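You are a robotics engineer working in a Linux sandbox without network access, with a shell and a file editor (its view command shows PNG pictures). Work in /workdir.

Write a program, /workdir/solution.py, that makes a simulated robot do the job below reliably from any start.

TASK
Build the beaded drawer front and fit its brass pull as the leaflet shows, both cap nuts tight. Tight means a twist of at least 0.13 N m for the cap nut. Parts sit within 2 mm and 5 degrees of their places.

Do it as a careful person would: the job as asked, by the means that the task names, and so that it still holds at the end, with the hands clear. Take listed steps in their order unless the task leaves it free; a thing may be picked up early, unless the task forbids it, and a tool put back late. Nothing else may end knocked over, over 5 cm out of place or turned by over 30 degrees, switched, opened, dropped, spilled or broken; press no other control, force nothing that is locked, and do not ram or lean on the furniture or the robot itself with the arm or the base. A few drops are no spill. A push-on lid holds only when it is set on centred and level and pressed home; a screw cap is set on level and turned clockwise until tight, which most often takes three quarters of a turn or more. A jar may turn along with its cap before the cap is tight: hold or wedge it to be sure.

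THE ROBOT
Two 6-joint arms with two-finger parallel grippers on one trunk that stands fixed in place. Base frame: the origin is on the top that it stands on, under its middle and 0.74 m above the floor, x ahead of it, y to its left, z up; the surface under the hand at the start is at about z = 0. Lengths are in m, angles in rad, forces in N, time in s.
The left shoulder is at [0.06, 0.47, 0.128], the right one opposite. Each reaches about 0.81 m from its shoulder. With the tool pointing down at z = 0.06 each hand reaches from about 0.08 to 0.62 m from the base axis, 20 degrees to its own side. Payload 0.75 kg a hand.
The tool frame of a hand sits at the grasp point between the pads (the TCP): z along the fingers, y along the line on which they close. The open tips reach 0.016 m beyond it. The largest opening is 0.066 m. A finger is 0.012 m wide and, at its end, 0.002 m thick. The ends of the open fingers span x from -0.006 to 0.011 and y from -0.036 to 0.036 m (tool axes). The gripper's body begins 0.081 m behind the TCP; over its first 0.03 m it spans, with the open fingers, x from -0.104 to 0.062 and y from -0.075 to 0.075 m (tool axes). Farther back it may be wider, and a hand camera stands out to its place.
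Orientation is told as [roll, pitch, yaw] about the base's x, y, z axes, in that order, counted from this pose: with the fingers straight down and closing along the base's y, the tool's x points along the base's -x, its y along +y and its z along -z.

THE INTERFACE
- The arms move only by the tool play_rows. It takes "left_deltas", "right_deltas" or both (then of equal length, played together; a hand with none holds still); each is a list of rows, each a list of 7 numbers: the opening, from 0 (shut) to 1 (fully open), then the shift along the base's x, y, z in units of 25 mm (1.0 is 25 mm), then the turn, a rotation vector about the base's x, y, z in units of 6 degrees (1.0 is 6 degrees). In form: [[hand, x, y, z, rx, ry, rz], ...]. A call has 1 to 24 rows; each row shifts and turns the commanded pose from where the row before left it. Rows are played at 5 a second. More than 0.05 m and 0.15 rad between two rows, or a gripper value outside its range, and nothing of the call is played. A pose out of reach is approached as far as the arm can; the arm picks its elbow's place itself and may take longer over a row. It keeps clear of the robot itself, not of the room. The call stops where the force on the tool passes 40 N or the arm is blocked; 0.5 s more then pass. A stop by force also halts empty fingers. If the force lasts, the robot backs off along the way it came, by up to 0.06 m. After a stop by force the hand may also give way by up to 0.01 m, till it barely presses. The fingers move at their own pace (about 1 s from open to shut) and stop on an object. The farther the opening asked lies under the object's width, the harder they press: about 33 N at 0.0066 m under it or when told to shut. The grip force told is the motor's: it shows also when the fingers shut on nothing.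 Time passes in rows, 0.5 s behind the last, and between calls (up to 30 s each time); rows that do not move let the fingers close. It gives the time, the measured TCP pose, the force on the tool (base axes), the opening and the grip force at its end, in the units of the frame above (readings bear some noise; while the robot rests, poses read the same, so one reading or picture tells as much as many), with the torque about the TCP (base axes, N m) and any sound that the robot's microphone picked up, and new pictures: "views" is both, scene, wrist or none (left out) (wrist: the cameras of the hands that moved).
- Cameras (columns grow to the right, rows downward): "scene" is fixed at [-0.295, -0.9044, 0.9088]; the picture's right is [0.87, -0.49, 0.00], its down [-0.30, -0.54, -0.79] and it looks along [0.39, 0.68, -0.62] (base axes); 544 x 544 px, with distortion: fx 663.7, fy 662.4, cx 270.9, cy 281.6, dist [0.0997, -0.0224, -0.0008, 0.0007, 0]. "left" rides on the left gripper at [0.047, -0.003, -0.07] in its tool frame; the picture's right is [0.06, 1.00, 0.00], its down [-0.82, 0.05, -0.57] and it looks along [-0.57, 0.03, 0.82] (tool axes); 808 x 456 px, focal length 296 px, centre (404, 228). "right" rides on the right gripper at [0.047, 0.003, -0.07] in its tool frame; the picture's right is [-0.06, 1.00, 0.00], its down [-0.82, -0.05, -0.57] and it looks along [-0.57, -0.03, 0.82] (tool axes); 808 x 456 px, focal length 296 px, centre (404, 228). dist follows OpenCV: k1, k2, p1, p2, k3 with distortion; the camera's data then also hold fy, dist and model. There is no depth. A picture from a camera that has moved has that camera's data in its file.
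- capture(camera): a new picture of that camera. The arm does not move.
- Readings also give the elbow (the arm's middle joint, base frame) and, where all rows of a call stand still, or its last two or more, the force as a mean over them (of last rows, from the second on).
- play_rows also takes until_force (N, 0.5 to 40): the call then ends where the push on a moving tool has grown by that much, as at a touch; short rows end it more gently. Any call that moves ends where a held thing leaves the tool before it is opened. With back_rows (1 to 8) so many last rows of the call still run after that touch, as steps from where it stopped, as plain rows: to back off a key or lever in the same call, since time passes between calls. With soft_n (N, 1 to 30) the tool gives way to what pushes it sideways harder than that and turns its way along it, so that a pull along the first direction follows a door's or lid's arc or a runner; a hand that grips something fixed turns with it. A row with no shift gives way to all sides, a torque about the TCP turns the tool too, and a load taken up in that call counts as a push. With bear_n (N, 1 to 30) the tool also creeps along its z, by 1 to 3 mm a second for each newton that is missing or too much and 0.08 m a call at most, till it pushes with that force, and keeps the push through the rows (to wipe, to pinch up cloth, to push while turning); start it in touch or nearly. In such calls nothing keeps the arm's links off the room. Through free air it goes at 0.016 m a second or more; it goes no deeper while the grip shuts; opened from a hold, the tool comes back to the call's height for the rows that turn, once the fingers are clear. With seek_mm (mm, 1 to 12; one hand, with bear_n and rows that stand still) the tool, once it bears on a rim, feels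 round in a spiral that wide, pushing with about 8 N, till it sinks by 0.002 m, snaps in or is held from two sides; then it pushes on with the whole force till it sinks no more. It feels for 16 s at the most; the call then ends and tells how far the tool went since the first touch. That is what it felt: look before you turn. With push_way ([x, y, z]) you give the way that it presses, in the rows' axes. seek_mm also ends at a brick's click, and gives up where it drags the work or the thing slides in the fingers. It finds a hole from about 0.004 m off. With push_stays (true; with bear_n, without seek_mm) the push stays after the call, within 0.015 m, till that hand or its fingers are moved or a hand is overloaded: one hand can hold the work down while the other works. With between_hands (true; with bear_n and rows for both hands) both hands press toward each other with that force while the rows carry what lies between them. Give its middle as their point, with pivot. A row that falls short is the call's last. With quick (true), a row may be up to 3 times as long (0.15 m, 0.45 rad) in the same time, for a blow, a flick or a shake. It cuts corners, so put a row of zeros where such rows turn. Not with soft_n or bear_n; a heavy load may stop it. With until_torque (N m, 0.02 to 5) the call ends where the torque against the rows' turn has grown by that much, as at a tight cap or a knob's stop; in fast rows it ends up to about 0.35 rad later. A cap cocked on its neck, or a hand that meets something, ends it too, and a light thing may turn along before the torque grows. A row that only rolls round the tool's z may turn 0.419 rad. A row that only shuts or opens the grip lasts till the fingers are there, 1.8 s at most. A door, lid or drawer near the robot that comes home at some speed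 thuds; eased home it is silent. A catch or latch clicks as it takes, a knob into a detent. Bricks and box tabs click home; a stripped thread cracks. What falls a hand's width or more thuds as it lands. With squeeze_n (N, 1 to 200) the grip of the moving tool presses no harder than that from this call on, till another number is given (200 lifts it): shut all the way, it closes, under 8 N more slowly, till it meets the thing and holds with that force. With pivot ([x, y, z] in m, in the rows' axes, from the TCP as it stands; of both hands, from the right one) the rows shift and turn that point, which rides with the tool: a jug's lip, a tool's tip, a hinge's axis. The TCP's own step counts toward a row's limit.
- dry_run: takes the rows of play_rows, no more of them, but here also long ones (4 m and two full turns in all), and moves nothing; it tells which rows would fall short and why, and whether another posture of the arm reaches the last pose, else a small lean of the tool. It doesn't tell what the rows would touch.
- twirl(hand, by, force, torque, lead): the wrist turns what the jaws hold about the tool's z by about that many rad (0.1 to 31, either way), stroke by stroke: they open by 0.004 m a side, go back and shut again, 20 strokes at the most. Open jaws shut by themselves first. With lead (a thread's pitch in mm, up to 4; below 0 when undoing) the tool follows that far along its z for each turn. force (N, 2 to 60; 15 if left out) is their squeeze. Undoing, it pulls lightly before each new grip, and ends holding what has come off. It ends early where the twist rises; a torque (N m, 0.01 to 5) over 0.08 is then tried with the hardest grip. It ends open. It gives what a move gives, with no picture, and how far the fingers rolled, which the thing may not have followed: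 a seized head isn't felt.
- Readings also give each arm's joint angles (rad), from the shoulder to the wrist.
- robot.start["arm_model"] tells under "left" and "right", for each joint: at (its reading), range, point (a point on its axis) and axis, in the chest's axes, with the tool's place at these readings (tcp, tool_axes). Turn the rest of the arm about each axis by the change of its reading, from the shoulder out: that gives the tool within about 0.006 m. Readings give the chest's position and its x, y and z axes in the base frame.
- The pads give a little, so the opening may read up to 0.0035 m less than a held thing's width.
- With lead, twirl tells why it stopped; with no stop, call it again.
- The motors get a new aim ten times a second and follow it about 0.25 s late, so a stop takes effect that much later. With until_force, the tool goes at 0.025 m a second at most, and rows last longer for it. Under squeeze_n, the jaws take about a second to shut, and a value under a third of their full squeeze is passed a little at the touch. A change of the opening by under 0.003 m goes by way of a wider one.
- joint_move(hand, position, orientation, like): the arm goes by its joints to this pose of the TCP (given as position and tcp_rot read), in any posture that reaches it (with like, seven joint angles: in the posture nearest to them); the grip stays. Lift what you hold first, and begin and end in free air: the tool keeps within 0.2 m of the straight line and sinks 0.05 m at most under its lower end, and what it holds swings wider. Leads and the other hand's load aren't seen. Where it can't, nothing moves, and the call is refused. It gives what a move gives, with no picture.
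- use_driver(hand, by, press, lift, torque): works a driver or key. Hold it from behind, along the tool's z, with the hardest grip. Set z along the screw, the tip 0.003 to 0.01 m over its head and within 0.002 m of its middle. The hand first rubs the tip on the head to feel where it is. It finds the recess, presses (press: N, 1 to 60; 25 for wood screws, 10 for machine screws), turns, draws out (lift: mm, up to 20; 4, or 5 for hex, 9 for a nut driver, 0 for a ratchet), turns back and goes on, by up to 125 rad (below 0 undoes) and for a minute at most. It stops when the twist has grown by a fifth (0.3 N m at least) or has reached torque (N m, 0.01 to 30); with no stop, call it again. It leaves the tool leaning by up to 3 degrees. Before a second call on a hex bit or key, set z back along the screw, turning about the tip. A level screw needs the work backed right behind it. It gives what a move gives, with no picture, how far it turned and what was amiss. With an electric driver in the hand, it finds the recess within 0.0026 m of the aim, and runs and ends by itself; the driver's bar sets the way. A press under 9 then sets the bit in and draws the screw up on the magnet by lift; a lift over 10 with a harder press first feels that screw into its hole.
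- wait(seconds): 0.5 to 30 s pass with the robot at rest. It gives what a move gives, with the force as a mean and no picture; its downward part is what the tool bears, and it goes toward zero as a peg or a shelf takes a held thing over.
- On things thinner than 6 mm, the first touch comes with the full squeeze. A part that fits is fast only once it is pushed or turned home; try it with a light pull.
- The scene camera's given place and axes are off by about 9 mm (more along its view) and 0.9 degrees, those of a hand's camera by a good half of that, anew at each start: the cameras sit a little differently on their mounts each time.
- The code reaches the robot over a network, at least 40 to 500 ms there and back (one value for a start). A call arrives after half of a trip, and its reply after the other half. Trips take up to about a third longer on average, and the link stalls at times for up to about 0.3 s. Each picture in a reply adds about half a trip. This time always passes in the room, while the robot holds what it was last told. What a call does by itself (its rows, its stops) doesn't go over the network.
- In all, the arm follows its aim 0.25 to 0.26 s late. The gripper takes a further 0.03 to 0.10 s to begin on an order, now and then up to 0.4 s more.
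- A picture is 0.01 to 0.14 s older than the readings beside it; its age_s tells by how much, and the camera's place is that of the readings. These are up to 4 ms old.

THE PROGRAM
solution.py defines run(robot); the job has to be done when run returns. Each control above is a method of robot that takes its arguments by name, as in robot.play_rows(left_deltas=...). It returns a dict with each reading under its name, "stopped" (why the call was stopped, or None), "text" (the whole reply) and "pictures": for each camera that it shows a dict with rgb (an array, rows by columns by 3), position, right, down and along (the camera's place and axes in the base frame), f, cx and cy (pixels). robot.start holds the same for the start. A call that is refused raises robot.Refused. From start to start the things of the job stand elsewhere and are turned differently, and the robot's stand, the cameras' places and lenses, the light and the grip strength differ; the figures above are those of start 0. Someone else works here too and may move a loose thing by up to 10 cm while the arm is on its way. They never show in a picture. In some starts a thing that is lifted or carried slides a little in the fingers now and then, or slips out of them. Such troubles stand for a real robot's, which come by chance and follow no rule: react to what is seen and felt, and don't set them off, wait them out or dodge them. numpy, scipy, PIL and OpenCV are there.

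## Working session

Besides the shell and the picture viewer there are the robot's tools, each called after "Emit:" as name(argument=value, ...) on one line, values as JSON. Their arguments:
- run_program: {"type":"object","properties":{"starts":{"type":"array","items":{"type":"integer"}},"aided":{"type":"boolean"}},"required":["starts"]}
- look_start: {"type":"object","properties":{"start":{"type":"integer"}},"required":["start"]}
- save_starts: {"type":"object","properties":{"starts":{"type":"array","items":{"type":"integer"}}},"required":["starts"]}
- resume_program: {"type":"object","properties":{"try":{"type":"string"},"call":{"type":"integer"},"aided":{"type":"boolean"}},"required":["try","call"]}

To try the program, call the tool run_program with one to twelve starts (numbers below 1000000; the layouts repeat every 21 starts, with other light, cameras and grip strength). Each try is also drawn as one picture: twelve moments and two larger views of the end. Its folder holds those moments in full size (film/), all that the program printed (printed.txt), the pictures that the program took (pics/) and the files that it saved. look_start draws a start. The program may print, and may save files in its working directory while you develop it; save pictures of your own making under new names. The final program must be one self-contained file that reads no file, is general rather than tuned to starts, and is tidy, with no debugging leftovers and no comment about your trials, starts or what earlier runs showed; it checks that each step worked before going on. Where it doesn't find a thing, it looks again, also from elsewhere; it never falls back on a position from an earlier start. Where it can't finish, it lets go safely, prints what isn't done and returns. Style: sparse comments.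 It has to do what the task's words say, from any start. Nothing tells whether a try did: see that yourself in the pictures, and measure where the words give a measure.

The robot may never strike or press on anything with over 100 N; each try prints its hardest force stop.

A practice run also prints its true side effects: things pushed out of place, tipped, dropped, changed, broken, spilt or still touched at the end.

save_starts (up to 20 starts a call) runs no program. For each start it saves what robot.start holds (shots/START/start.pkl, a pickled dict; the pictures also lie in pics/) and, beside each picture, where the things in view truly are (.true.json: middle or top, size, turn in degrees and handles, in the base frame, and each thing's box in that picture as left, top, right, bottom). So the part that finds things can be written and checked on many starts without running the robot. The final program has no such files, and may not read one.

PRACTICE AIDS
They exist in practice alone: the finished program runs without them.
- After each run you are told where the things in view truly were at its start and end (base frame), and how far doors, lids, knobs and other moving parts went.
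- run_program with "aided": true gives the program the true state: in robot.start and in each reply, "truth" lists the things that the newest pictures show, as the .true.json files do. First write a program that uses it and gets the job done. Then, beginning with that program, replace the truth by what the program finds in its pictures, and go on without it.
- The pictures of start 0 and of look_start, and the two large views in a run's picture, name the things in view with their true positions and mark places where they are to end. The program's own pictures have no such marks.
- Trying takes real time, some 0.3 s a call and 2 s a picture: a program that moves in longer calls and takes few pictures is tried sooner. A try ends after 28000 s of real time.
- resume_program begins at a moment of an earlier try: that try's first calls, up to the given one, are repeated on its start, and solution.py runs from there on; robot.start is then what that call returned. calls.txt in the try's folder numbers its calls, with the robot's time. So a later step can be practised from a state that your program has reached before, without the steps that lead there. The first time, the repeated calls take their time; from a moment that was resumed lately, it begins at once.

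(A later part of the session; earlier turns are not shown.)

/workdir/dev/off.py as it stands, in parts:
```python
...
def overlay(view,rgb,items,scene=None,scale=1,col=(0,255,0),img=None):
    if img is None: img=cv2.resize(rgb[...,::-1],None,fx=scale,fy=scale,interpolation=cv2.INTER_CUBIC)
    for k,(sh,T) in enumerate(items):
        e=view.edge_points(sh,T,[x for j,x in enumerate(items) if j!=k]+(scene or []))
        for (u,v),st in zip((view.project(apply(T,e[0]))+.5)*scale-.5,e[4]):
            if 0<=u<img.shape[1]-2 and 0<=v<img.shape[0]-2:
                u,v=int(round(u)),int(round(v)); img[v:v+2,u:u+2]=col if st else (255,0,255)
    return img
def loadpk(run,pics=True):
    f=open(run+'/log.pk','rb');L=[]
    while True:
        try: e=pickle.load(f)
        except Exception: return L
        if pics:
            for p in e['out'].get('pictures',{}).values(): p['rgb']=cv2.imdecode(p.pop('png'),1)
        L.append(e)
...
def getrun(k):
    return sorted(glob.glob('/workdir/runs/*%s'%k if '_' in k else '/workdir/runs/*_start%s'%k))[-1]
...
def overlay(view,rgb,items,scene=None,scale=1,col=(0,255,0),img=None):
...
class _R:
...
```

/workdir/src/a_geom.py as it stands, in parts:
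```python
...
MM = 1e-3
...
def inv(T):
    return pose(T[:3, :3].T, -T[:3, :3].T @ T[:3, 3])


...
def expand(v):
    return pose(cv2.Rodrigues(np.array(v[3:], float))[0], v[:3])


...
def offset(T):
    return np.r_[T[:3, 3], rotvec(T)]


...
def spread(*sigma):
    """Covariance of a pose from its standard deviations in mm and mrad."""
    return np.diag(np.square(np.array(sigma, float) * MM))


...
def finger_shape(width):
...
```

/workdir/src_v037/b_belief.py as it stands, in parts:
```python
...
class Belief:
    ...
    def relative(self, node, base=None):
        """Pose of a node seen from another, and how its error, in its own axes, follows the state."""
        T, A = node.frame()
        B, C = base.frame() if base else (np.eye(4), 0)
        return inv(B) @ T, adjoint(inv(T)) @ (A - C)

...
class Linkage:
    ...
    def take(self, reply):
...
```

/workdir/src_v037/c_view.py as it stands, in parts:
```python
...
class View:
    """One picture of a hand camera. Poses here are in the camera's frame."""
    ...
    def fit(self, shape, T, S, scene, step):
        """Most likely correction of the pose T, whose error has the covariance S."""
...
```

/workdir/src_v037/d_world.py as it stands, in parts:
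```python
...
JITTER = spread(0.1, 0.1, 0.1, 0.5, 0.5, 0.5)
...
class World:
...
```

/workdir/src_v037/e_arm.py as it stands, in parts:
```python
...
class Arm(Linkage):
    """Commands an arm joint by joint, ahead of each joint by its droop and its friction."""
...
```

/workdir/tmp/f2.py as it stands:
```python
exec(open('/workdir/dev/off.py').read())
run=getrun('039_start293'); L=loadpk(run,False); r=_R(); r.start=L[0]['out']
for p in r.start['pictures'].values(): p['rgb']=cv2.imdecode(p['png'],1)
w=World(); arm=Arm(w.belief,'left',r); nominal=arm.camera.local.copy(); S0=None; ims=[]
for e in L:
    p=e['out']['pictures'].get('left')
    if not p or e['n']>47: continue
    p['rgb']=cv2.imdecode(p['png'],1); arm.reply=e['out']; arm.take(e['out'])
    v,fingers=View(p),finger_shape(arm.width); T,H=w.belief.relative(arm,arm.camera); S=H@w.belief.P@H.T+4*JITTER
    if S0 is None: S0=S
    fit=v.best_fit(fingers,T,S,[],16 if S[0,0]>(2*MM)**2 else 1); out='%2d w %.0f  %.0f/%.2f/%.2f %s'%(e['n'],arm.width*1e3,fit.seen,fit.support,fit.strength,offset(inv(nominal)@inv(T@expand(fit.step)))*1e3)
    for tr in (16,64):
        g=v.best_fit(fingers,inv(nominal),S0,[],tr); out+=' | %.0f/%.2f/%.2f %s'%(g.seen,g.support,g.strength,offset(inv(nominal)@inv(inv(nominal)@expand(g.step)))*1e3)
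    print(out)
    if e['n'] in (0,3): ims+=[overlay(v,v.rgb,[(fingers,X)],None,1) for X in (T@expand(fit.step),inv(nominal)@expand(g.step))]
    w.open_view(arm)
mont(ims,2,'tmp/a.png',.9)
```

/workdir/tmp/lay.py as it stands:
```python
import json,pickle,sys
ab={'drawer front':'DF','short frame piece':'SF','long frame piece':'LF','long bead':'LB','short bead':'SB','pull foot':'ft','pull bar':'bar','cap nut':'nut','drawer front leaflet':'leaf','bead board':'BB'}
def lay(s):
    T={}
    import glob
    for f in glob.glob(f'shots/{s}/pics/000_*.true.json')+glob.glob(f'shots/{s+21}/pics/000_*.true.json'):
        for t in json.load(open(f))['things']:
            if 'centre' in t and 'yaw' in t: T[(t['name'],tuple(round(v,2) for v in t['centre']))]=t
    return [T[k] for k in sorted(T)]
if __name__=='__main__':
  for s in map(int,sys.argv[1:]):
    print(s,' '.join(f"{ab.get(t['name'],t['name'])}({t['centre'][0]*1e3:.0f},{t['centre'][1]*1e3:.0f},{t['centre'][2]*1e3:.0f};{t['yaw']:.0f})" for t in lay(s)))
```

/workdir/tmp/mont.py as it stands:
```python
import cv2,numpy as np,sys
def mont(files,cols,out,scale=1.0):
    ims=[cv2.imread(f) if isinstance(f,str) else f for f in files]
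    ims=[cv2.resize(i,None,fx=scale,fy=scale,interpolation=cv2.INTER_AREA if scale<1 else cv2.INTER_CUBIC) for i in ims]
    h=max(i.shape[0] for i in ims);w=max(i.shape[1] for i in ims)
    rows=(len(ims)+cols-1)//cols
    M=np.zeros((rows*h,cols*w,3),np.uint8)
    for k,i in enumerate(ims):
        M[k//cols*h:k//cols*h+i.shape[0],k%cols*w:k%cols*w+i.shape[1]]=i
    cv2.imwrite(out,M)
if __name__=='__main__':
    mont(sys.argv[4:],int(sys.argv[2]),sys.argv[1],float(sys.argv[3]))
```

```bash
cd /workdir; sed -n 330,670p src/g_job.py; cat dev/off.py; nproc; free -g
```

```text
            if part.pose[2, 3] > height + 0.0045:
                break
        if part.pose[2, 3] > spot[2, 3] + 0.009 and self.attempts < 4:
            raise Trouble('the %s does not come to rest' % part.kind)
        self.world.bad_spots.pop()
        return self.release(arm, part, None, 0.006)

    def insert(self, arm, part, place, rim):
        world = self.world

        def goal(height):
            return world.front.pose @ shift(z=height - place[2, 3]) @ place @ shift(*aside)

        def tool(height):
            return goal(height) @ inv(part.local)

        def height():
            return (inv(world.front.pose) @ part.pose)[2, 3]

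        def seat():
            """How low the part can go; on a bead the fingertips may meet the frame first."""
            tips = apply(inv(world.front.pose) @ arm.pose, hand_points(0)[0][:4])[:, 2].min()
            return max(place[2, 3], height() - tips + 0.027) if 'bead' in part.kind else place[2, 3]

        def threaded():
            """Gives a nut its first turn, which carries it aside unless the stud is in its hole."""
            if height() > rim - 0.5 * MM:
                arm.creep(part.pose[:3, 3], goal(rim - 0.005)[:3, 3] + spiral(2 * MM))
            start = arm.q[5]
            arm.roll(STROKE, picture=True)
            self.frictions, self.free_run = [arm.twist], 2 * np.pi * THREAD / LEAD - (STROKE - start) - 1.5
            world.front.loosen(1.5, 1.5, 0, 0, 0, 10)
            self.look_down(arm, part, 0.3)
            note('  turned', offset(inv(goal(rim)) @ part.pose)[:3] * 1e3)
            if self.leave_on_stud(part):
                return True
            arm.roll(start)
            return False

        def touch_down():
            for above in (0.011, 0.004):
                arm.glide(arm.within_reach(tool(rim + above)), pace=0.008, picture=True)
                self.look_down(arm, part, 0.3)
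            arm.settle(tool(rim + 0.003), 2)
            note('  hover', offset(inv(goal(rim + 0.003)) @ part.pose) * 1e3, 'sd', np.sqrt(np.diag((lambda H: H @ world.belief.P @ H.T)(world.belief.relative(part, world.front)[1]))) * 1e3)
            arm.creep(part.pose[:3, 3], np.array([goal(rim + z * MM)[:3, 3] for z in (3, 2, 0.5, -1, -2.5, -4)]))
            note('  first', offset(inv(goal(rim)) @ part.pose) * 1e3)

        def sink():
            """Pushes on while the part yields, and feels round where it does not."""
            last, paths = rim, [spiral(2 * MM), spiral(2.5 * MM, 2.3), spiral(4 * MM)]
            while height() > seat() + 1.5 * MM:
                now = height()
                if now < last - 1.8 * MM:
                    arm.glide(tool(max(seat() - 0.004, now - 0.022)), pace=0.005, free=False)
                elif paths and not (part.kind == 'long bead' and now < rim - 0.004 and len(paths) < 3):
                    arm.creep(part.pose[:3, 3], apply(goal(now - 0.004), paths.pop(0)))
                else:
                    return False
                last = now
                note('  push ', offset(inv(goal(seat())) @ part.pose) * 1e3, len(paths))
            return True

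        # the camera sees a held part from behind, which makes a square far end seem a little too far
        aside = ahead = np.array([0 if part.kind == NUT or 'bead' in part.kind else 0.6 * MM, 0, 0])
        self.travel(arm, self.raised(arm, tool(rim + 0.02)))
        held, front = self.look_down(arm, part, 3)
        if not front:
            self.find_front()
        if not (held and front):
            raise Trouble('the %s and its place are not both in sight' % part.kind)
        for other in np.roll(spiral(2.6 * MM), 4 - 4 * self.attempts, axis=0)[:4]:
            touch_down()
            home = threaded() if part.kind == NUT else sink()
            if part.kind == 'long bead' and height() < rim - 0.004:
                return self.bed_in(arm, part, rim)
            if home or part.kind == 'short bead' and height() < rim - 0.006:
                return
            aside = ahead + other * (0.7, 1, 0)
            self.slacken(part, 0.3, 20)
            arm.glide(arm.within_reach(shift(z=rim + 0.012 - height()) @ arm.pose), pace=0.006)
        raise Trouble('the %s does not go in' % part.kind)

    def bed_in(self, arm, bead, rim):
        """A long bead may have one end on the frame: it is drawn toward its lower end till both are in the groove."""
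        front = self.world.front
        for _ in range(3):
            bead.loosen(3, 0, 0, 0, 0, 0)
            self.slacken(bead, 1.5, 60)
            arm.play([arm.aim], True)
            self.look_down(arm, bead, 0.1)
            T = inv(front.pose) @ bead.pose
            top = T[2, 3] + abs(T[2, 0]) * bead.shape.size[0] / 2
            note('  askew' if top > rim - 1.5 * MM else '  level', T[:3, 3] * 1e3, '%.0f top %.1f' % (T[2, 0] * 1e3, top * 1e3), front.pose[:2, 3] * 1e3)
            if top < rim - 1.5 * MM:
                return
            way = front.pose[:3, 0] * -np.sign(T[2, 0] * T[0, 0])
            drawn = shift(*np.clip(abs(T[0, 3]) + 0.003, 0.006, 0.012) * way) @ arm.pose
            arm.glide(shift(z=0.002) @ drawn, shift(z=-0.011) @ drawn, pace=0.003, free=False)
            front.loosen(3, 1, 0, 0, 0, 8)

    # ------------------------------------------------------------ screwing down

    def leave_on_stud(self, part):
        """A nut in line with a stud belongs to it from now on: lifting it could lift the drawer front."""
        world = self.world
        x, y, z = (inv(world.front.pose) @ part.pose)[:3, 3]
        if part.shape is SHAPES[NUT] and np.hypot(abs(x) - STUD, y) < 3 * MM and -4 * MM < z - SEAT < 9.5 * MM:
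            world.remove(part)
            T = shift(np.sign(x) * STUD, 0, SEAT + np.clip(z - SEAT, 0, THREAD - 0.7 * LEAD))
            return world.add(part.shape, T, spread(0.7, 0.7, 1, 1, 1, 1), world.front)

    def mounted(self):
        return next((nut for nut in self.world.loose(NUT) if nut.parent is self.world.front), None)

    def round_nut(self, arm, nut, height):
        """The upright tool pose, at the wrist's present turn, with the fingertips so far above a nut's bottom.

        To be run down a nut is held near the wrist's axis, to be twisted hard near the fingertips' middle.
        """
        T = nut.pose @ shift(z=FINGERTIPS[2, 3] + height) @ DOWN
        return T @ turn(2, yaw_of(inv(T) @ arm.pose)) @ shift(x=-2.2 * MM if self.free_run < 1 else -0.8 * MM)

    def sight_nut(self, arm, nut):
        """Finds a nut on its stud in the newest picture; the drawer front may have been dragged along."""
        world, view = self.world, self.world.open_view(arm)
        for doubt in (1, 6):
            world.front.loosen(doubt, doubt, 0, 0, 0, 6 * doubt)
            fits = world.follow(view, world.front, 3 * doubt), world.follow(view, nut, 3)
            note('  sight', doubt, '%.2f %.2f' % (fits[0].support, fits[1].support), offset(inv(self.round_nut(arm, nut, 0.0055)) @ arm.pose)[:3] * 1e3, world.front.pose[:2, 3] * 1e3, '%.1f' % np.degrees(yaw_of(world.front.pose)))
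            if fits[1].good:
                break
        return fits[0].good, fits[1].good

    def return_to(self, arm, nut):
        """Brings the fingers back round a nut that is on its stud."""
        arm.grip = 1
        for height in (0.05, 0.025):
            arm.glide(arm.within_reach(self.round_nut(arm, nut, height)), pace=0.012, picture=True)
            front, seen = self.sight_nut(arm, nut)
            if not front:
                self.find_front()
                raise Trouble('the drawer front has moved')
            if not seen:
                self.lose(nut)
                raise Trouble('the cap nut has come off')
        arm.grip = opening_for(nut.shape) / OPENING
        arm.glide(arm.within_reach(self.round_nut(arm, nut, 0.0075)), pace=0.005)

    def regrip(self, arm, nut):
        """Lets go of a nut, winds the wrist back, looks and grips again well clear of the bar."""
        arm.set_grip(opening_for(nut.shape))
        if arm.roll(-STROKE, picture=True):
            raise Trouble('the wrist is held up')
        if not self.sight_nut(arm, nut)[1]:
            raise Trouble('the cap nut is out of sight')
        arm.settle(self.round_nut(arm, nut, 0.0055), 2.5, 3)
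        arm.set_grip(0)
        if abs(arm.width - nut.shape.size[1]) > 4 * MM:
            raise Trouble('the grip missed the cap nut')

    def stroke(self, arm, nut):
        """Turns a nut till the wrist's end or its seat, and gives the twist beyond the wrist's friction.

        Near the seat it goes step by step, as fingers that slip far squeeze the nut out.
        """
        twist = 0
        while arm.aim[5] < STROKE - 0.1 and twist < TIGHT:
            step = min(max(self.free_run, 0.34), STROKE - arm.aim[5])
            self.free_run -= step
            if arm.roll(arm.aim[5] + step, 0.4 if step > 1 else 0.18):
                raise Trouble('the cap nut has slipped from the fingers')
            twist = (arm.twist - np.median(self.frictions or arm.twist)) / RESTING
            if twist < TIGHT:
                self.frictions.append(arm.twist)
            if nut.local[2, 3] > SEAT and (twist < TIGHT or step > 1):
                nut.local[2, 3] -= LEAD * step / (2 * np.pi)
        note('  stroke left %.1f twist %.2f w %.1f' % (self.free_run, twist, arm.width * 1e3), 'free %.2f' % np.median(self.frictions))
        return twist

    def fasten(self, arm, nut, places):
        """Runs a nut down, and twists it on till several fresh grips in a row show it tight."""
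        slot = np.argmin([abs(place[0, 3] - nut.local[0, 3]) for place in places])
        place, twists, tight = places[slot], [], False
        for _ in range(22):
            self.regrip(arm, nut)
            twist = self.stroke(arm, nut)
            twists = twists + [twist] if twist >= TIGHT else []
            tight = len(twists) >= 5 or len(twists) >= 3 and np.mean(twists[-3:]) > 2.4 * TIGHT
            if tight:
                break
        print('Cap nut: the wrist holds %.2f N m at rest.' % (RESTING * max(twists, default=0)))
        note('  twist', _ + 1, np.array(twists) * RESTING * 100, 'F %.0f' % arm.reply[arm.side + '_grasp_force'])
        nut.local, self.frictions, self.free_run = place.copy(), [], 0
        seen = self.release(arm, nut, self.world.front, 0.0075)
        arm.jump(arm.pose)
        down = self.seated(arm, nut, place, seen)
        if not down and self.second_goes < 2:
            self.second_goes += 1
            self.lose(nut)
            raise Trouble('the cap nut is not down on the bar')
        if not (down and tight):
            self.faults.append('a cap nut is not tight')
        self.world.merge(nut, places.pop(slot))

    # ------------------------------------------------------------ the steps

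    def choose(self, kind, places):
        """The part and the place to go on with, and how to take the part."""
        parts = self.world.loose(kind)
        if not parts:
            raise Trouble('no %s is found' % kind)
        plans = {(i, j): Planner(self.world, self.arms, part, self.world.front.pose @ place).pick()
                 for i, part in enumerate(parts) for j, place in enumerate(places)}

        def total(pair):
            """A part that has come to lie on the drawer front goes first."""
            rest = [plan[0] for (i, j), plan in plans.items() if i != pair[0] and j != pair[1]]
            in_the_way = self.world.on_front(*parts[pair[0]].pose[:2, 3])
            return min(plans[pair][0], 100) + 0.9 * min(*rest, 100, 100) - 10 * in_the_way
        i, j = min(plans, key=total)
        return parts[i], j, plans[i, j]

    def fetch(self, kind, places):
        if kind in self.last_seen or not self.world.loose(kind):
            self.search(kind)
        part, self.slot, (cost, arm, symmetry, grasp) = self.choose(kind, places)
        note(arm.robot.n, 'pick', kind, arm.side, 'cost %.1f' % cost, part.pose[:3, 3] * 1e3, 'tilt %.0f' % np.degrees(np.arcsin(grasp[0, 2])), 'x %.0f' % ((grasp @ FINGERTIPS)[0, 3] * 1e3), 'TOPPLED' * (part.shape in TOPPLED))
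        if np.isinf(cost):
            self.lose(part)
            raise Trouble('the %s is out of reach' % kind)
        part.relabel(symmetry)
        self.pick(arm, part, grasp)

    def advance(self, kind, places, rim):
        if not self.world.front:
            for arm in self.arms:
                arm.jump(arm.facing(*PARKED))
            self.survey()
            checkpoint(self)
        if self.mounted():
            self.return_to(self.active, self.mounted())
        elif not self.load(self.active):
            self.fetch(kind, places)
        if self.load(self.active):
            self.deliver(self.active, self.load(self.active), places, rim)
        if self.mounted():
            self.fasten(self.active, self.mounted(), places)

    def deliver(self, arm, part, places, rim):
        """Takes a held part one move nearer to its place."""
        world, kind = self.world, part.kind
        stuck, self.attempts = self.attempts >= 2, self.attempts + 1
        if part.may_be_inverted and not stuck:
            self.check_top(arm, part)
        elif self.attempts > 1 or part.shape in TOPPLED and 'bead' not in kind:
            self.look_in_hand(arm, part)
        toppled = part.shape in TOPPLED
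        if toppled and 'bead' in kind and not stuck:
            return self.hand_over(arm, part)
        goal, final = Planner(world, self.arms, part, world.front.pose @ places[self.slot]).put(arm, stuck)
        note(arm.robot.n, '  put', final, goal[:3, 3] * 1e3, 'w %.1f' % (arm.width * 1e3))
        if toppled or not final:
            if not self.lay_down(arm, part, goal) or final or stuck:
                self.lose(part)
            return
        place = inv(world.front.pose) @ goal
        self.insert(arm, part, place, rim)
        if kind == NUT:
            return
        if not self.seated(arm, part, place, self.release(arm, part, world.front, 0.0025 if rim < 0.03 else 0.005)):
            part.attach(None)
            raise Trouble('the %s does not sit right' % kind)
        miss = offset(inv(place) @ part.local)
        world.merge(part, place @ flat(*np.clip(miss[:2], -0.6 * MM, 0.6 * MM), 0, miss[5] * (kind == FOOT)))
        places.pop(self.slot)

    def inspect(self):
        """Looks the work over; a frame piece or bead that has left its place has to be fitted again."""
        world = self.world
        self.find_front()
        views = self.watch(world.front.pose)
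        for number, (shape, local) in reversed(list(enumerate(world.fitted))):
            T = world.front.pose @ local
            fits = [view.best_fit(shape, inv(view.pose) @ T, spread(2, 2, 1, 3, 3, 5), world.scene(view), 2)
                    for view in views]
            note('  inspect', shape.kind, *['%.0f/%.2f' % (fit.seen, fit.support) for fit in fits])
            if local[2, 3] < 0.02 and sum(fit.seen * (0.5 - fit.support) for fit in fits) > 5:
                world.unmerge(number)
                self.steps.insert(0, (shape.kind, [local], 0.026))

    def stand_clear(self):
        if self.load(self.active):
            self.attempts = 3
            self.deliver(self.active, self.load(self.active), *self.steps[0][1:])
        self.park(self.active)

    def attempt(self, action, *arguments):
        """Tells whether an action went through; after a mishap the hands are first lifted clear."""
        try:
            if self.upset:
                self.recover()
            self.upset = False
            checkpoint(self)
            action(*arguments)
        except MISHAPS as mishap:
            note(self.active.robot.n, 'TROUBLE', mishap, '' if isinstance(mishap, Trouble) else _tb.format_exc())
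            print('Trying again: %s.' % mishap)
            self.upset = True
        return not self.upset

    def work(self):
        moves, inspections = 0, 0
        while self.steps and moves < 14:
            kind, places, rim = self.steps[0]
            count = len(places)
            self.attempt(self.advance, kind, places, rim)
            moves = 0 if len(places) < count else moves + 1
            if not places:
                self.steps.pop(0)
            if not self.steps and inspections < 3:
                inspections += 1
                if not any(self.attempt(self.inspect) for _ in range(3)):
                    self.faults.append('the last look at the work')

    def finish(self):
        """Sets down what is still held, takes the hands clear and tells what is left undone."""
        any(self.attempt(self.stand_clear) for _ in range(3))
        self.faults += ['%d x %s not fitted' % (len(places), kind) for kind, places, _ in self.steps]
        if self.steps:
            self.faults.append('the last look at the work')
        print('Not done: %s.' % '; '.join(self.faults) if self.faults else 'Done.')


def run(robot):
    job = Job(robot)
    job.work()
    job.finish()
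import sys,pickle,glob,time,json
for f in sorted(glob.glob('/workdir/src/[a-y]_*.py')): exec(compile(open(f).read(),f,'exec'))
sys.path.insert(0,'/workdir/tmp')
from mont import mont
from lay import lay
np.set_printoptions(linewidth=200,suppress=True,precision=1)
def loadlog(run):
    L=pickle.load(open(run+'/log.pkl','rb'))
    for e in L:
        for p in e['out'].get('pictures',{}).values():
            if 'png' in p: p['rgb']=cv2.imdecode(p['png'],1)
    return L
def overlay(view,rgb,items,scene=None,scale=1,col=(0,255,0),img=None):
    if img is None: img=cv2.resize(rgb[...,::-1],None,fx=scale,fy=scale,interpolation=cv2.INTER_CUBIC)
    for k,(sh,T) in enumerate(items):
        e=view.edge_points(sh,T,[x for j,x in enumerate(items) if j!=k]+(scene or []))
        for (u,v),st in zip((view.project(apply(T,e[0]))+.5)*scale-.5,e[4]):
            if 0<=u<img.shape[1]-2 and 0<=v<img.shape[0]-2:
                u,v=int(round(u)),int(round(v)); img[v:v+2,u:u+2]=col if st else (255,0,255)
    return img
def loadpk(run,pics=True):
    f=open(run+'/log.pk','rb');L=[]
    while True:
        try: e=pickle.load(f)
        except Exception: return L
        if pics:
            for p in e['out'].get('pictures',{}).values(): p['rgb']=cv2.imdecode(p.pop('png'),1)
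        L.append(e)
def plot(X,out='tmp/a.png',w=1400,h=170):
    ims=[]
    for Y in X:
        Y=np.array(Y);im=np.full((h,w,3),255,np.uint8);lo,hi=Y.min(),Y.max();sc=(h-20)/(hi-lo+1e-9)
        for g in np.arange(np.ceil(lo/5)*5,hi,5): cv2.line(im,(0,int(h-10-(g-lo)*sc)),(w,int(h-10-(g-lo)*sc)),(225,225,225))
        for y,c in zip(Y.T,[(255,0,0),(0,0,255),(0,160,0),(0,0,0)]):
            cv2.polylines(im,[np.int32(np.c_[np.arange(len(y))*(w-1)/len(y),h-10-(y-lo)*sc])],False,c,1,cv2.LINE_AA)
        cv2.putText(im,'%.0f..%.0f'%(lo,hi),(5,15),0,.5,(0,0,0));im[-1]=0;ims.append(im)
    cv2.imwrite(out,np.vstack(ims))
def loadfits(run):
    f=open(run+'/fits.pk','rb');F=[]
    while True:
        try: F.append(pickle.load(f))
        except Exception: return F
_ALL=lambda:{**SHAPES,**{'T%d'%k:v for k,v in enumerate(TOPPLED)}}
def mkshape(x):
    return _ALL()[x] if isinstance(x,str) else Shape(FRONT,[Solid(p,s) for p,s in x[0]])
def getrun(k):
    return sorted(glob.glob('/workdir/runs/*%s'%k if '_' in k else '/workdir/runs/*_start%s'%k))[-1]
def viewof(L,f):
    e=next(e for e in L if e['n']==f['n'] and f['side'] in e['out']['pictures']); p=dict(e['out']['pictures'][f['side']])
    if 'rgb' not in p: p['rgb']=cv2.imdecode(p['png'],1)
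    v=View(p); v.hide_fingers(finger_shape(f['width']),inv(f['mount'])); v.rgb=p['rgb']; v.pose=f['pose']; return v
def overlay(view,rgb,items,scene=None,scale=1,col=(0,255,0),img=None):
    if img is None: img=cv2.resize(rgb[...,::-1],None,fx=scale,fy=scale,interpolation=cv2.INTER_CUBIC)
    for k,(sh,T) in enumerate(items):
        e=view.edge_points(sh,T,[x for j,x in enumerate(items) if j!=k]+(scene or []))
        if not len(e[0]): continue
        px=view.project(apply(T,e[0])); s,h=view.profiles(px,e[1],e[2],2)
        for (u,v),st,ok,hid in zip((px+.5)*scale-.5,e[4],s[:,1:-1].max(1)>.35,h.any(1)):
            if not hid and 0<=u<img.shape[1]-2 and 0<=v<img.shape[0]-2:
                u,v=int(round(u)),int(round(v)); img[v:v+2,u:u+2]=((0,255,0) if st else (255,255,0)) if ok else ((0,0,255) if st else (255,0,255))
    return img
class _R:
    n=0; t=0; Refused=Exception
def loadjob(run,n):
    """job at checkpoint n, and the log"""
    L=loadpk(run,False); r=_R(); r.start=next(e for e in L if e['n']==n)['out']
    class U(pickle.Unpickler):
        def persistent_load(s,k): return r if k=='robot' else r.start if k=='reply' else None if k=='none' else _ALL()[k[2:]] if k[:2]=='S:' else globals()[k]
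    job=U(open(glob.glob(run+'/ck/%d_*'%n)[0],'rb')).load()
    for t in job.world.things: t.shape=Shape(FRONT,t.shape.solids) if t.kind==FRONT else t.shape if hasattr(t.shape,'rings') else SHAPES[t.kind]
    job.world.bad_spots=getattr(job.world,'bad_spots',[])
    job.world.misses=getattr(job.world,'misses',[])
    return job,L
def replay(job,L,a,b):
    """views of the calls a..b"""
    for e in L:
        if a<=e['n']<=b:
            for arm in job.arms:
                p=e['out']['pictures'].get(arm.side)
                if p:
                    if 'rgb' not in p: p['rgb']=cv2.imdecode(p['png'],1)
                    arm.reply=e['out']; arm.take(e['out']); v=job.world.open_view(arm); v.rgb=p['rgb']; v.n=e['n']; yield v
2
               total        used        free      shared  buff/cache   available
Mem:               3           0           2           0           0           3
Swap:              0           0           0
```

```bash
cd /workdir; export OMP_NUM_THREADS=1; time python tmp/f2.py; ls runs/*/log.pk | wc -l; ls shots | wc -l; ls runs/038_start293 runs/038_start293/pics | head -30
```

```text
 0 w 66  247/0.68/0.60 [ 0.6  3.5  1.   4.5 -0.4  6.9] | 247/0.68/0.60 [ 0.6  3.5  1.   4.5 -0.4  6.9] | 248/0.67/0.61 [0.5 3.4 1.1 3.9 0.2 6.7]
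 3 w 0  127/0.17/0.15 [-0.1  2.8  1.1  5.   1.8  7.1] | 130/0.69/0.56 [-3.2  2.3  1.3 -4.4 -0.4  2.4] | 132/0.70/0.57 [ -3.2   2.    1.2 -10.2  -0.2   3.5]
 4 w 0  126/0.28/0.22 [-0.1  2.5  1.2  3.9  2.6  7.3] | 129/0.67/0.61 [-3.2  2.2  1.8 -4.2  0.2  3.1] | 129/0.67/0.61 [-3.3  2.3  1.6 -3.7  0.1  2.5]
 5 w 0  130/0.25/0.23 [-0.9  2.9  1.2  3.4  4.1  7.4] | 128/0.70/0.64 [-3.   2.8  5.2  2.2 -0.9  2.4] | 129/0.71/0.66 [-3.1  2.6  4.3 -1.  -1.   1.9]
 6 w 0  126/0.30/0.25 [-0.1  2.5  1.2  3.4  2.3  7.1] | 127/0.70/0.65 [-3.3  2.2  2.1 -3.3  0.1  2.4] | 129/0.71/0.66 [-3.2  2.3  2.2 -2.2  0.1  2.5]
 8 w 0  127/0.32/0.20 [0.2 2.5 1.2 3.7 1.6 7.1] | 135/0.69/0.62 [-3.2  2.4  1.  -3.8 -0.4  2.5] | 132/0.73/0.64 [ -3.2   2.1  -0.7 -16.6  -0.5   3.7]
10 w 0  134/0.39/0.34 [-0.9  4.1  0.9  4.9  2.8  7.3] | 126/0.67/0.61 [-3.   2.7  5.9  3.2 -0.8  2.5] | 121/0.69/0.62 [-3.1  2.7  5.6  2.2 -0.6  2.8]
11 w 0  127/0.29/0.25 [-0.1  2.5  1.2  3.5  2.3  7.2] | 128/0.73/0.67 [-3.1  2.7  5.4  1.5 -0.2  3.2] | 125/0.74/0.68 [-3.   2.7  6.2  3.9 -0.1  3.9]
12 w 0  127/0.25/0.21 [-0.1  2.6  1.2  3.8  2.5  7.3] | 126/0.63/0.57 [-3.2  2.5  6.2  1.2  0.7  1.4] | 125/0.63/0.58 [-3.1  2.6  5.7  0.5 -0.   0.6]
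13 w 0  127/0.29/0.25 [-0.1  2.5  1.2  3.6  2.3  7.2] | 126/0.70/0.61 [-3.1  2.7  6.1  3.   0.1  2.9] | 121/0.70/0.61 [-3.1  2.6  5.9  1.6 -0.2  2.6]
14 w 0  125/0.26/0.23 [-0.3  2.6  1.2  3.4  2.7  7.2] | 123/0.71/0.60 [-3.1  2.6  6.3  2.2 -0.1  2.9] | 123/0.71/0.60 [-3.1  2.6  6.3  2.2 -0.1  2.9]
29 w 66  174/0.64/0.57 [ 0.6  3.4  1.1  3.9 -0.6  7.1] | 246/0.63/0.61 [-3.9  5.7 -7.5  2.1 13.7 -9.2] | 246/0.63/0.61 [-3.9  5.7 -7.5  2.1 13.7 -9.2]
30 w 55  172/0.73/0.64 [ 0.2  3.4  1.1  3.9 -0.9  7.3] | 203/0.81/0.78 [-4.1  5.2 -6.2  2.  16.5 -9. ] | 203/0.81/0.78 [-4.1  5.2 -6.2  2.  16.5 -9. ]
45 w 66  174/0.63/0.57 [ 0.6  3.4  1.   3.8 -0.9  7.1] | 247/0.62/0.60 [-3.9  5.7 -7.7  1.2 13.8 -9. ] | 247/0.63/0.61 [-4.   5.7 -7.6  2.1 14.5 -9.2]
46 w 55  173/0.71/0.63 [ 0.2  3.4  0.9  3.7 -1.2  7.4] | 204/0.79/0.76 [-3.8  5.5 -6.9  2.7 13.9 -9. ] | 205/0.80/0.77 [-3.9  5.1 -6.3  1.8 15.8 -8.3]
72
25
runs/038_start293:
calls.txt
film
film.png
pics
printed.txt
solution.py

runs/038_start293/pics:
000_left.json
000_left.png
000_right.json
000_right.png
000_scene.json
000_scene.png
003_left.json
003_left.png
005_left.json
005_left.png
006_left.json
006_left.png
008_left.json
008_left.png
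011_left.json
011_left.png
014_left.json
014_left.png
015_left.json
015_left.png
017_left.json
real	0m28.202s
user	0m28.850s
sys	0m0.:00s
```

View /workdir/tmp/a.png

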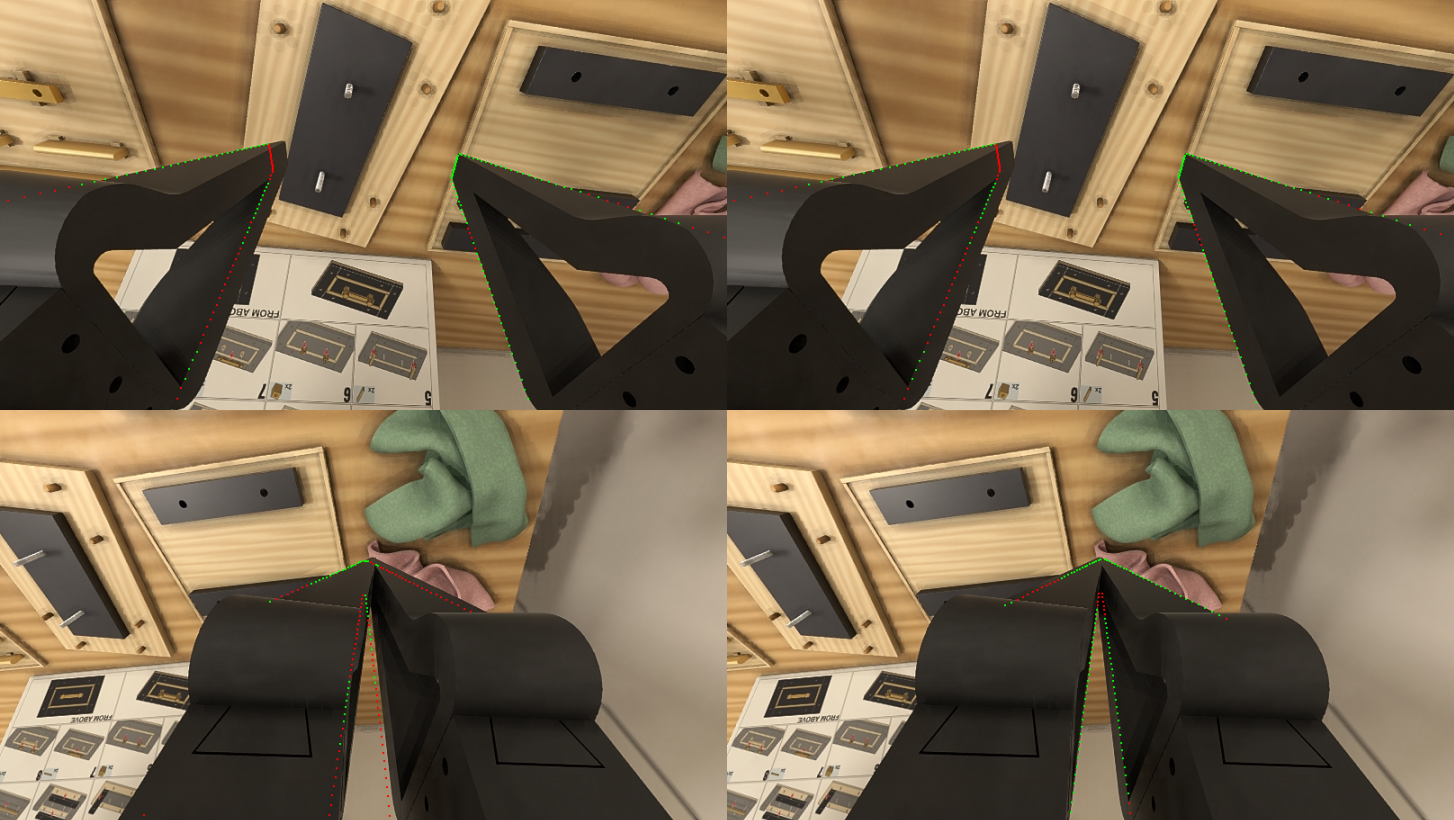

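```bash
cd /workdir; for d in runs/03[0-8]_*; do echo -n "$d:$(ls $d/pics | grep -c png):$(ls $d/log.pk 2>/dev/null | wc -l) "; done; echo; cat runs/038_start293/pics/003_left.json; cat runs/038_start293/pics/000_left.json; head -20 runs/038_start293/calls.txt | cut -c1-300
```

```text
runs/030_start210:162:1 runs/030_start211:188:1 runs/030_start214:138:1 runs/030_start215:169:1 runs/030_start217:210:1 runs/030_start218:167:1 runs/031_start217:46:1 runs/032_start219:214:1 runs/032_start220:23:1 runs/032_start221:137:1 runs/032_start222:165:1 runs/032_start223:141:1 runs/032_start224:119:1 runs/032_start225:150:1 runs/032_start227:139:1 runs/032_start228:166:1 runs/032_start229:145:1 runs/032_start232:203:1 runs/032_start238:23:1 runs/033_start0:3:1 runs/033_start1:3:1 runs/034_start253:137:1 runs/034_start254:187:1 runs/034_start258:227:1 runs/034_start259:152:1 runs/034_start261:150:1 runs/034_start262:153:1 runs/034_start263:143:1 runs/034_start264:158:1 runs/034_start266:141:1 runs/034_start267:236:1 runs/034_start271:167:1 runs/034_start272:141:1 runs/035_start267:8:1 runs/036_start267:174:1 runs/037_start273:148:0 runs/037_start276:174:0 runs/037_start277:163:0 runs/037_start278:143:0 runs/037_start281:153:0 runs/037_start286:139:0 runs/037_start288:151:0 runs/037_start289:167:0 runs/037_start290:145:0 runs/037_start291:156:0 runs/038_start274:162:0 runs/038_start275:151:0 runs/038_start279:232:0 runs/038_start280:154:0 runs/038_start282:156:0 runs/038_start283:151:0 runs/038_start284:142:0 runs/038_start285:145:0 runs/038_start287:141:0 runs/038_start292:214:0 runs/038_start293:64:0 
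{"position": [0.2038, 0.4272, 0.3411], "right": [0.2021, 0.9793, -0.0017], "down": [0.7942, -0.163, 0.5853], "along": [0.573, -0.1196, -0.8108], "f": 295.9, "cx": 404.0, "cy": 228.0, "age_s": 0.04}{"position": [0.2404, -0.0005, 0.283], "right": [-0.0548, 0.9983, 0.0194], "down": [0.8235, 0.0342, 0.5664], "along": [0.5648, 0.0471, -0.8239], "f": 295.9, "cx": 404.0, "cy": 228.0, "age_s": 0.034}1 3.4 s joint_move
2 4.8 s joint_move
3 6.6 s play_rows
4 10.8 s play_rows
5 13.7 s play_rows
6 16.5 s play_rows
7 22.3 s play_rows
8 23.4 s play_rows
9 29.4 s play_rows
10 33.2 s play_rows
11 38.7 s play_rows
12 41.5 s play_rows
13 45.1 s play_rows
14 47.9 s play_rows
15 54.5 s play_rows
16 56.4 s play_rows
17 60.7 s play_rows
18 63.5 s play_rows
19 66.4 s play_rows
20 72.2 s play_rows
```

```bash
cd /workdir; export OMP_NUM_THREADS=1; cat > tmp/f3.py <<'E'
exec(open('/workdir/dev/off.py').read())
run=getrun('039_start293'); L=loadpk(run,False); r=_R(); r.start=L[0]['out']
for p in r.start['pictures'].values(): p['rgb']=cv2.imdecode(p['png'],1)
w=World(); arm=Arm(w.belief,'left',r); nominal=arm.camera.local.copy(); ims=[]
true=nominal@expand(np.array([-3.9,5.5,-7,2,14,-9])*MM)
for e in L:
    p=e['out']['pictures'].get('left')
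    if e['n'] not in (0,3,29,30): continue
    p['rgb']=cv2.imdecode(p['png'],1); arm.reply=e['out']; arm.take(e['out'])
    v,fingers=View(p),finger_shape(arm.width); T,H=w.belief.relative(arm,arm.camera); S=H@w.belief.P@H.T+4*JITTER
    g=v.fit(fingers,inv(true),spread(.7,.7,.7,3,3,3),[],np.zeros(6))
    print(e['n'],g.seen,g.support,g.strength,offset(inv(nominal)@inv(inv(true)@expand(g.step)))*1e3)
    h=v.fit(fingers,T,S,[],offset(inv(T)@inv(true)))
    print('   ',h.seen,h.support,h.strength,offset(inv(nominal)@inv(T@expand(h.step)))*1e3)
    ims+=[overlay(v,v.rgb,[(fingers,inv(true)@expand(g.step))],None,1)]
mont(ims,2,'tmp/a.png',1)
E
python tmp/f3.py
```

```text
0 246.0 0.5934959349593496 0.566589740389981 [-4.   5.6 -7.2  2.2 15.  -9.3]
    247.0 0.5829959514170041 0.5538138107117608 [-3.8  5.7 -7.6  0.8 13.3 -9.2]
3 125.0 0.5760000000000001 0.4654475212442472 [-5.   4.6 -7.4  1.2 14.4 -8.5]
    130.0 0.6692307692307693 0.546323249934963 [-3.2  2.3  1.5 -4.6 -0.1  2.8]
29 247.0 0.6194331983805669 0.5960018354072959 [-4.   5.7 -7.5  1.9 15.  -9.4]
    248.0 0.6209677419354838 0.5956439692457602 [-4.   5.6 -7.5  0.5 14.4 -9.2]
30 240.0 0.6958333333333333 0.6701253292314089 [-4.   5.4 -6.7  2.2 15.5 -9.1]
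    254.0 0.6653543307086613 0.6358486067091328 [-3.9  5.7 -7.5  1.6 13.9 -8.9]
```

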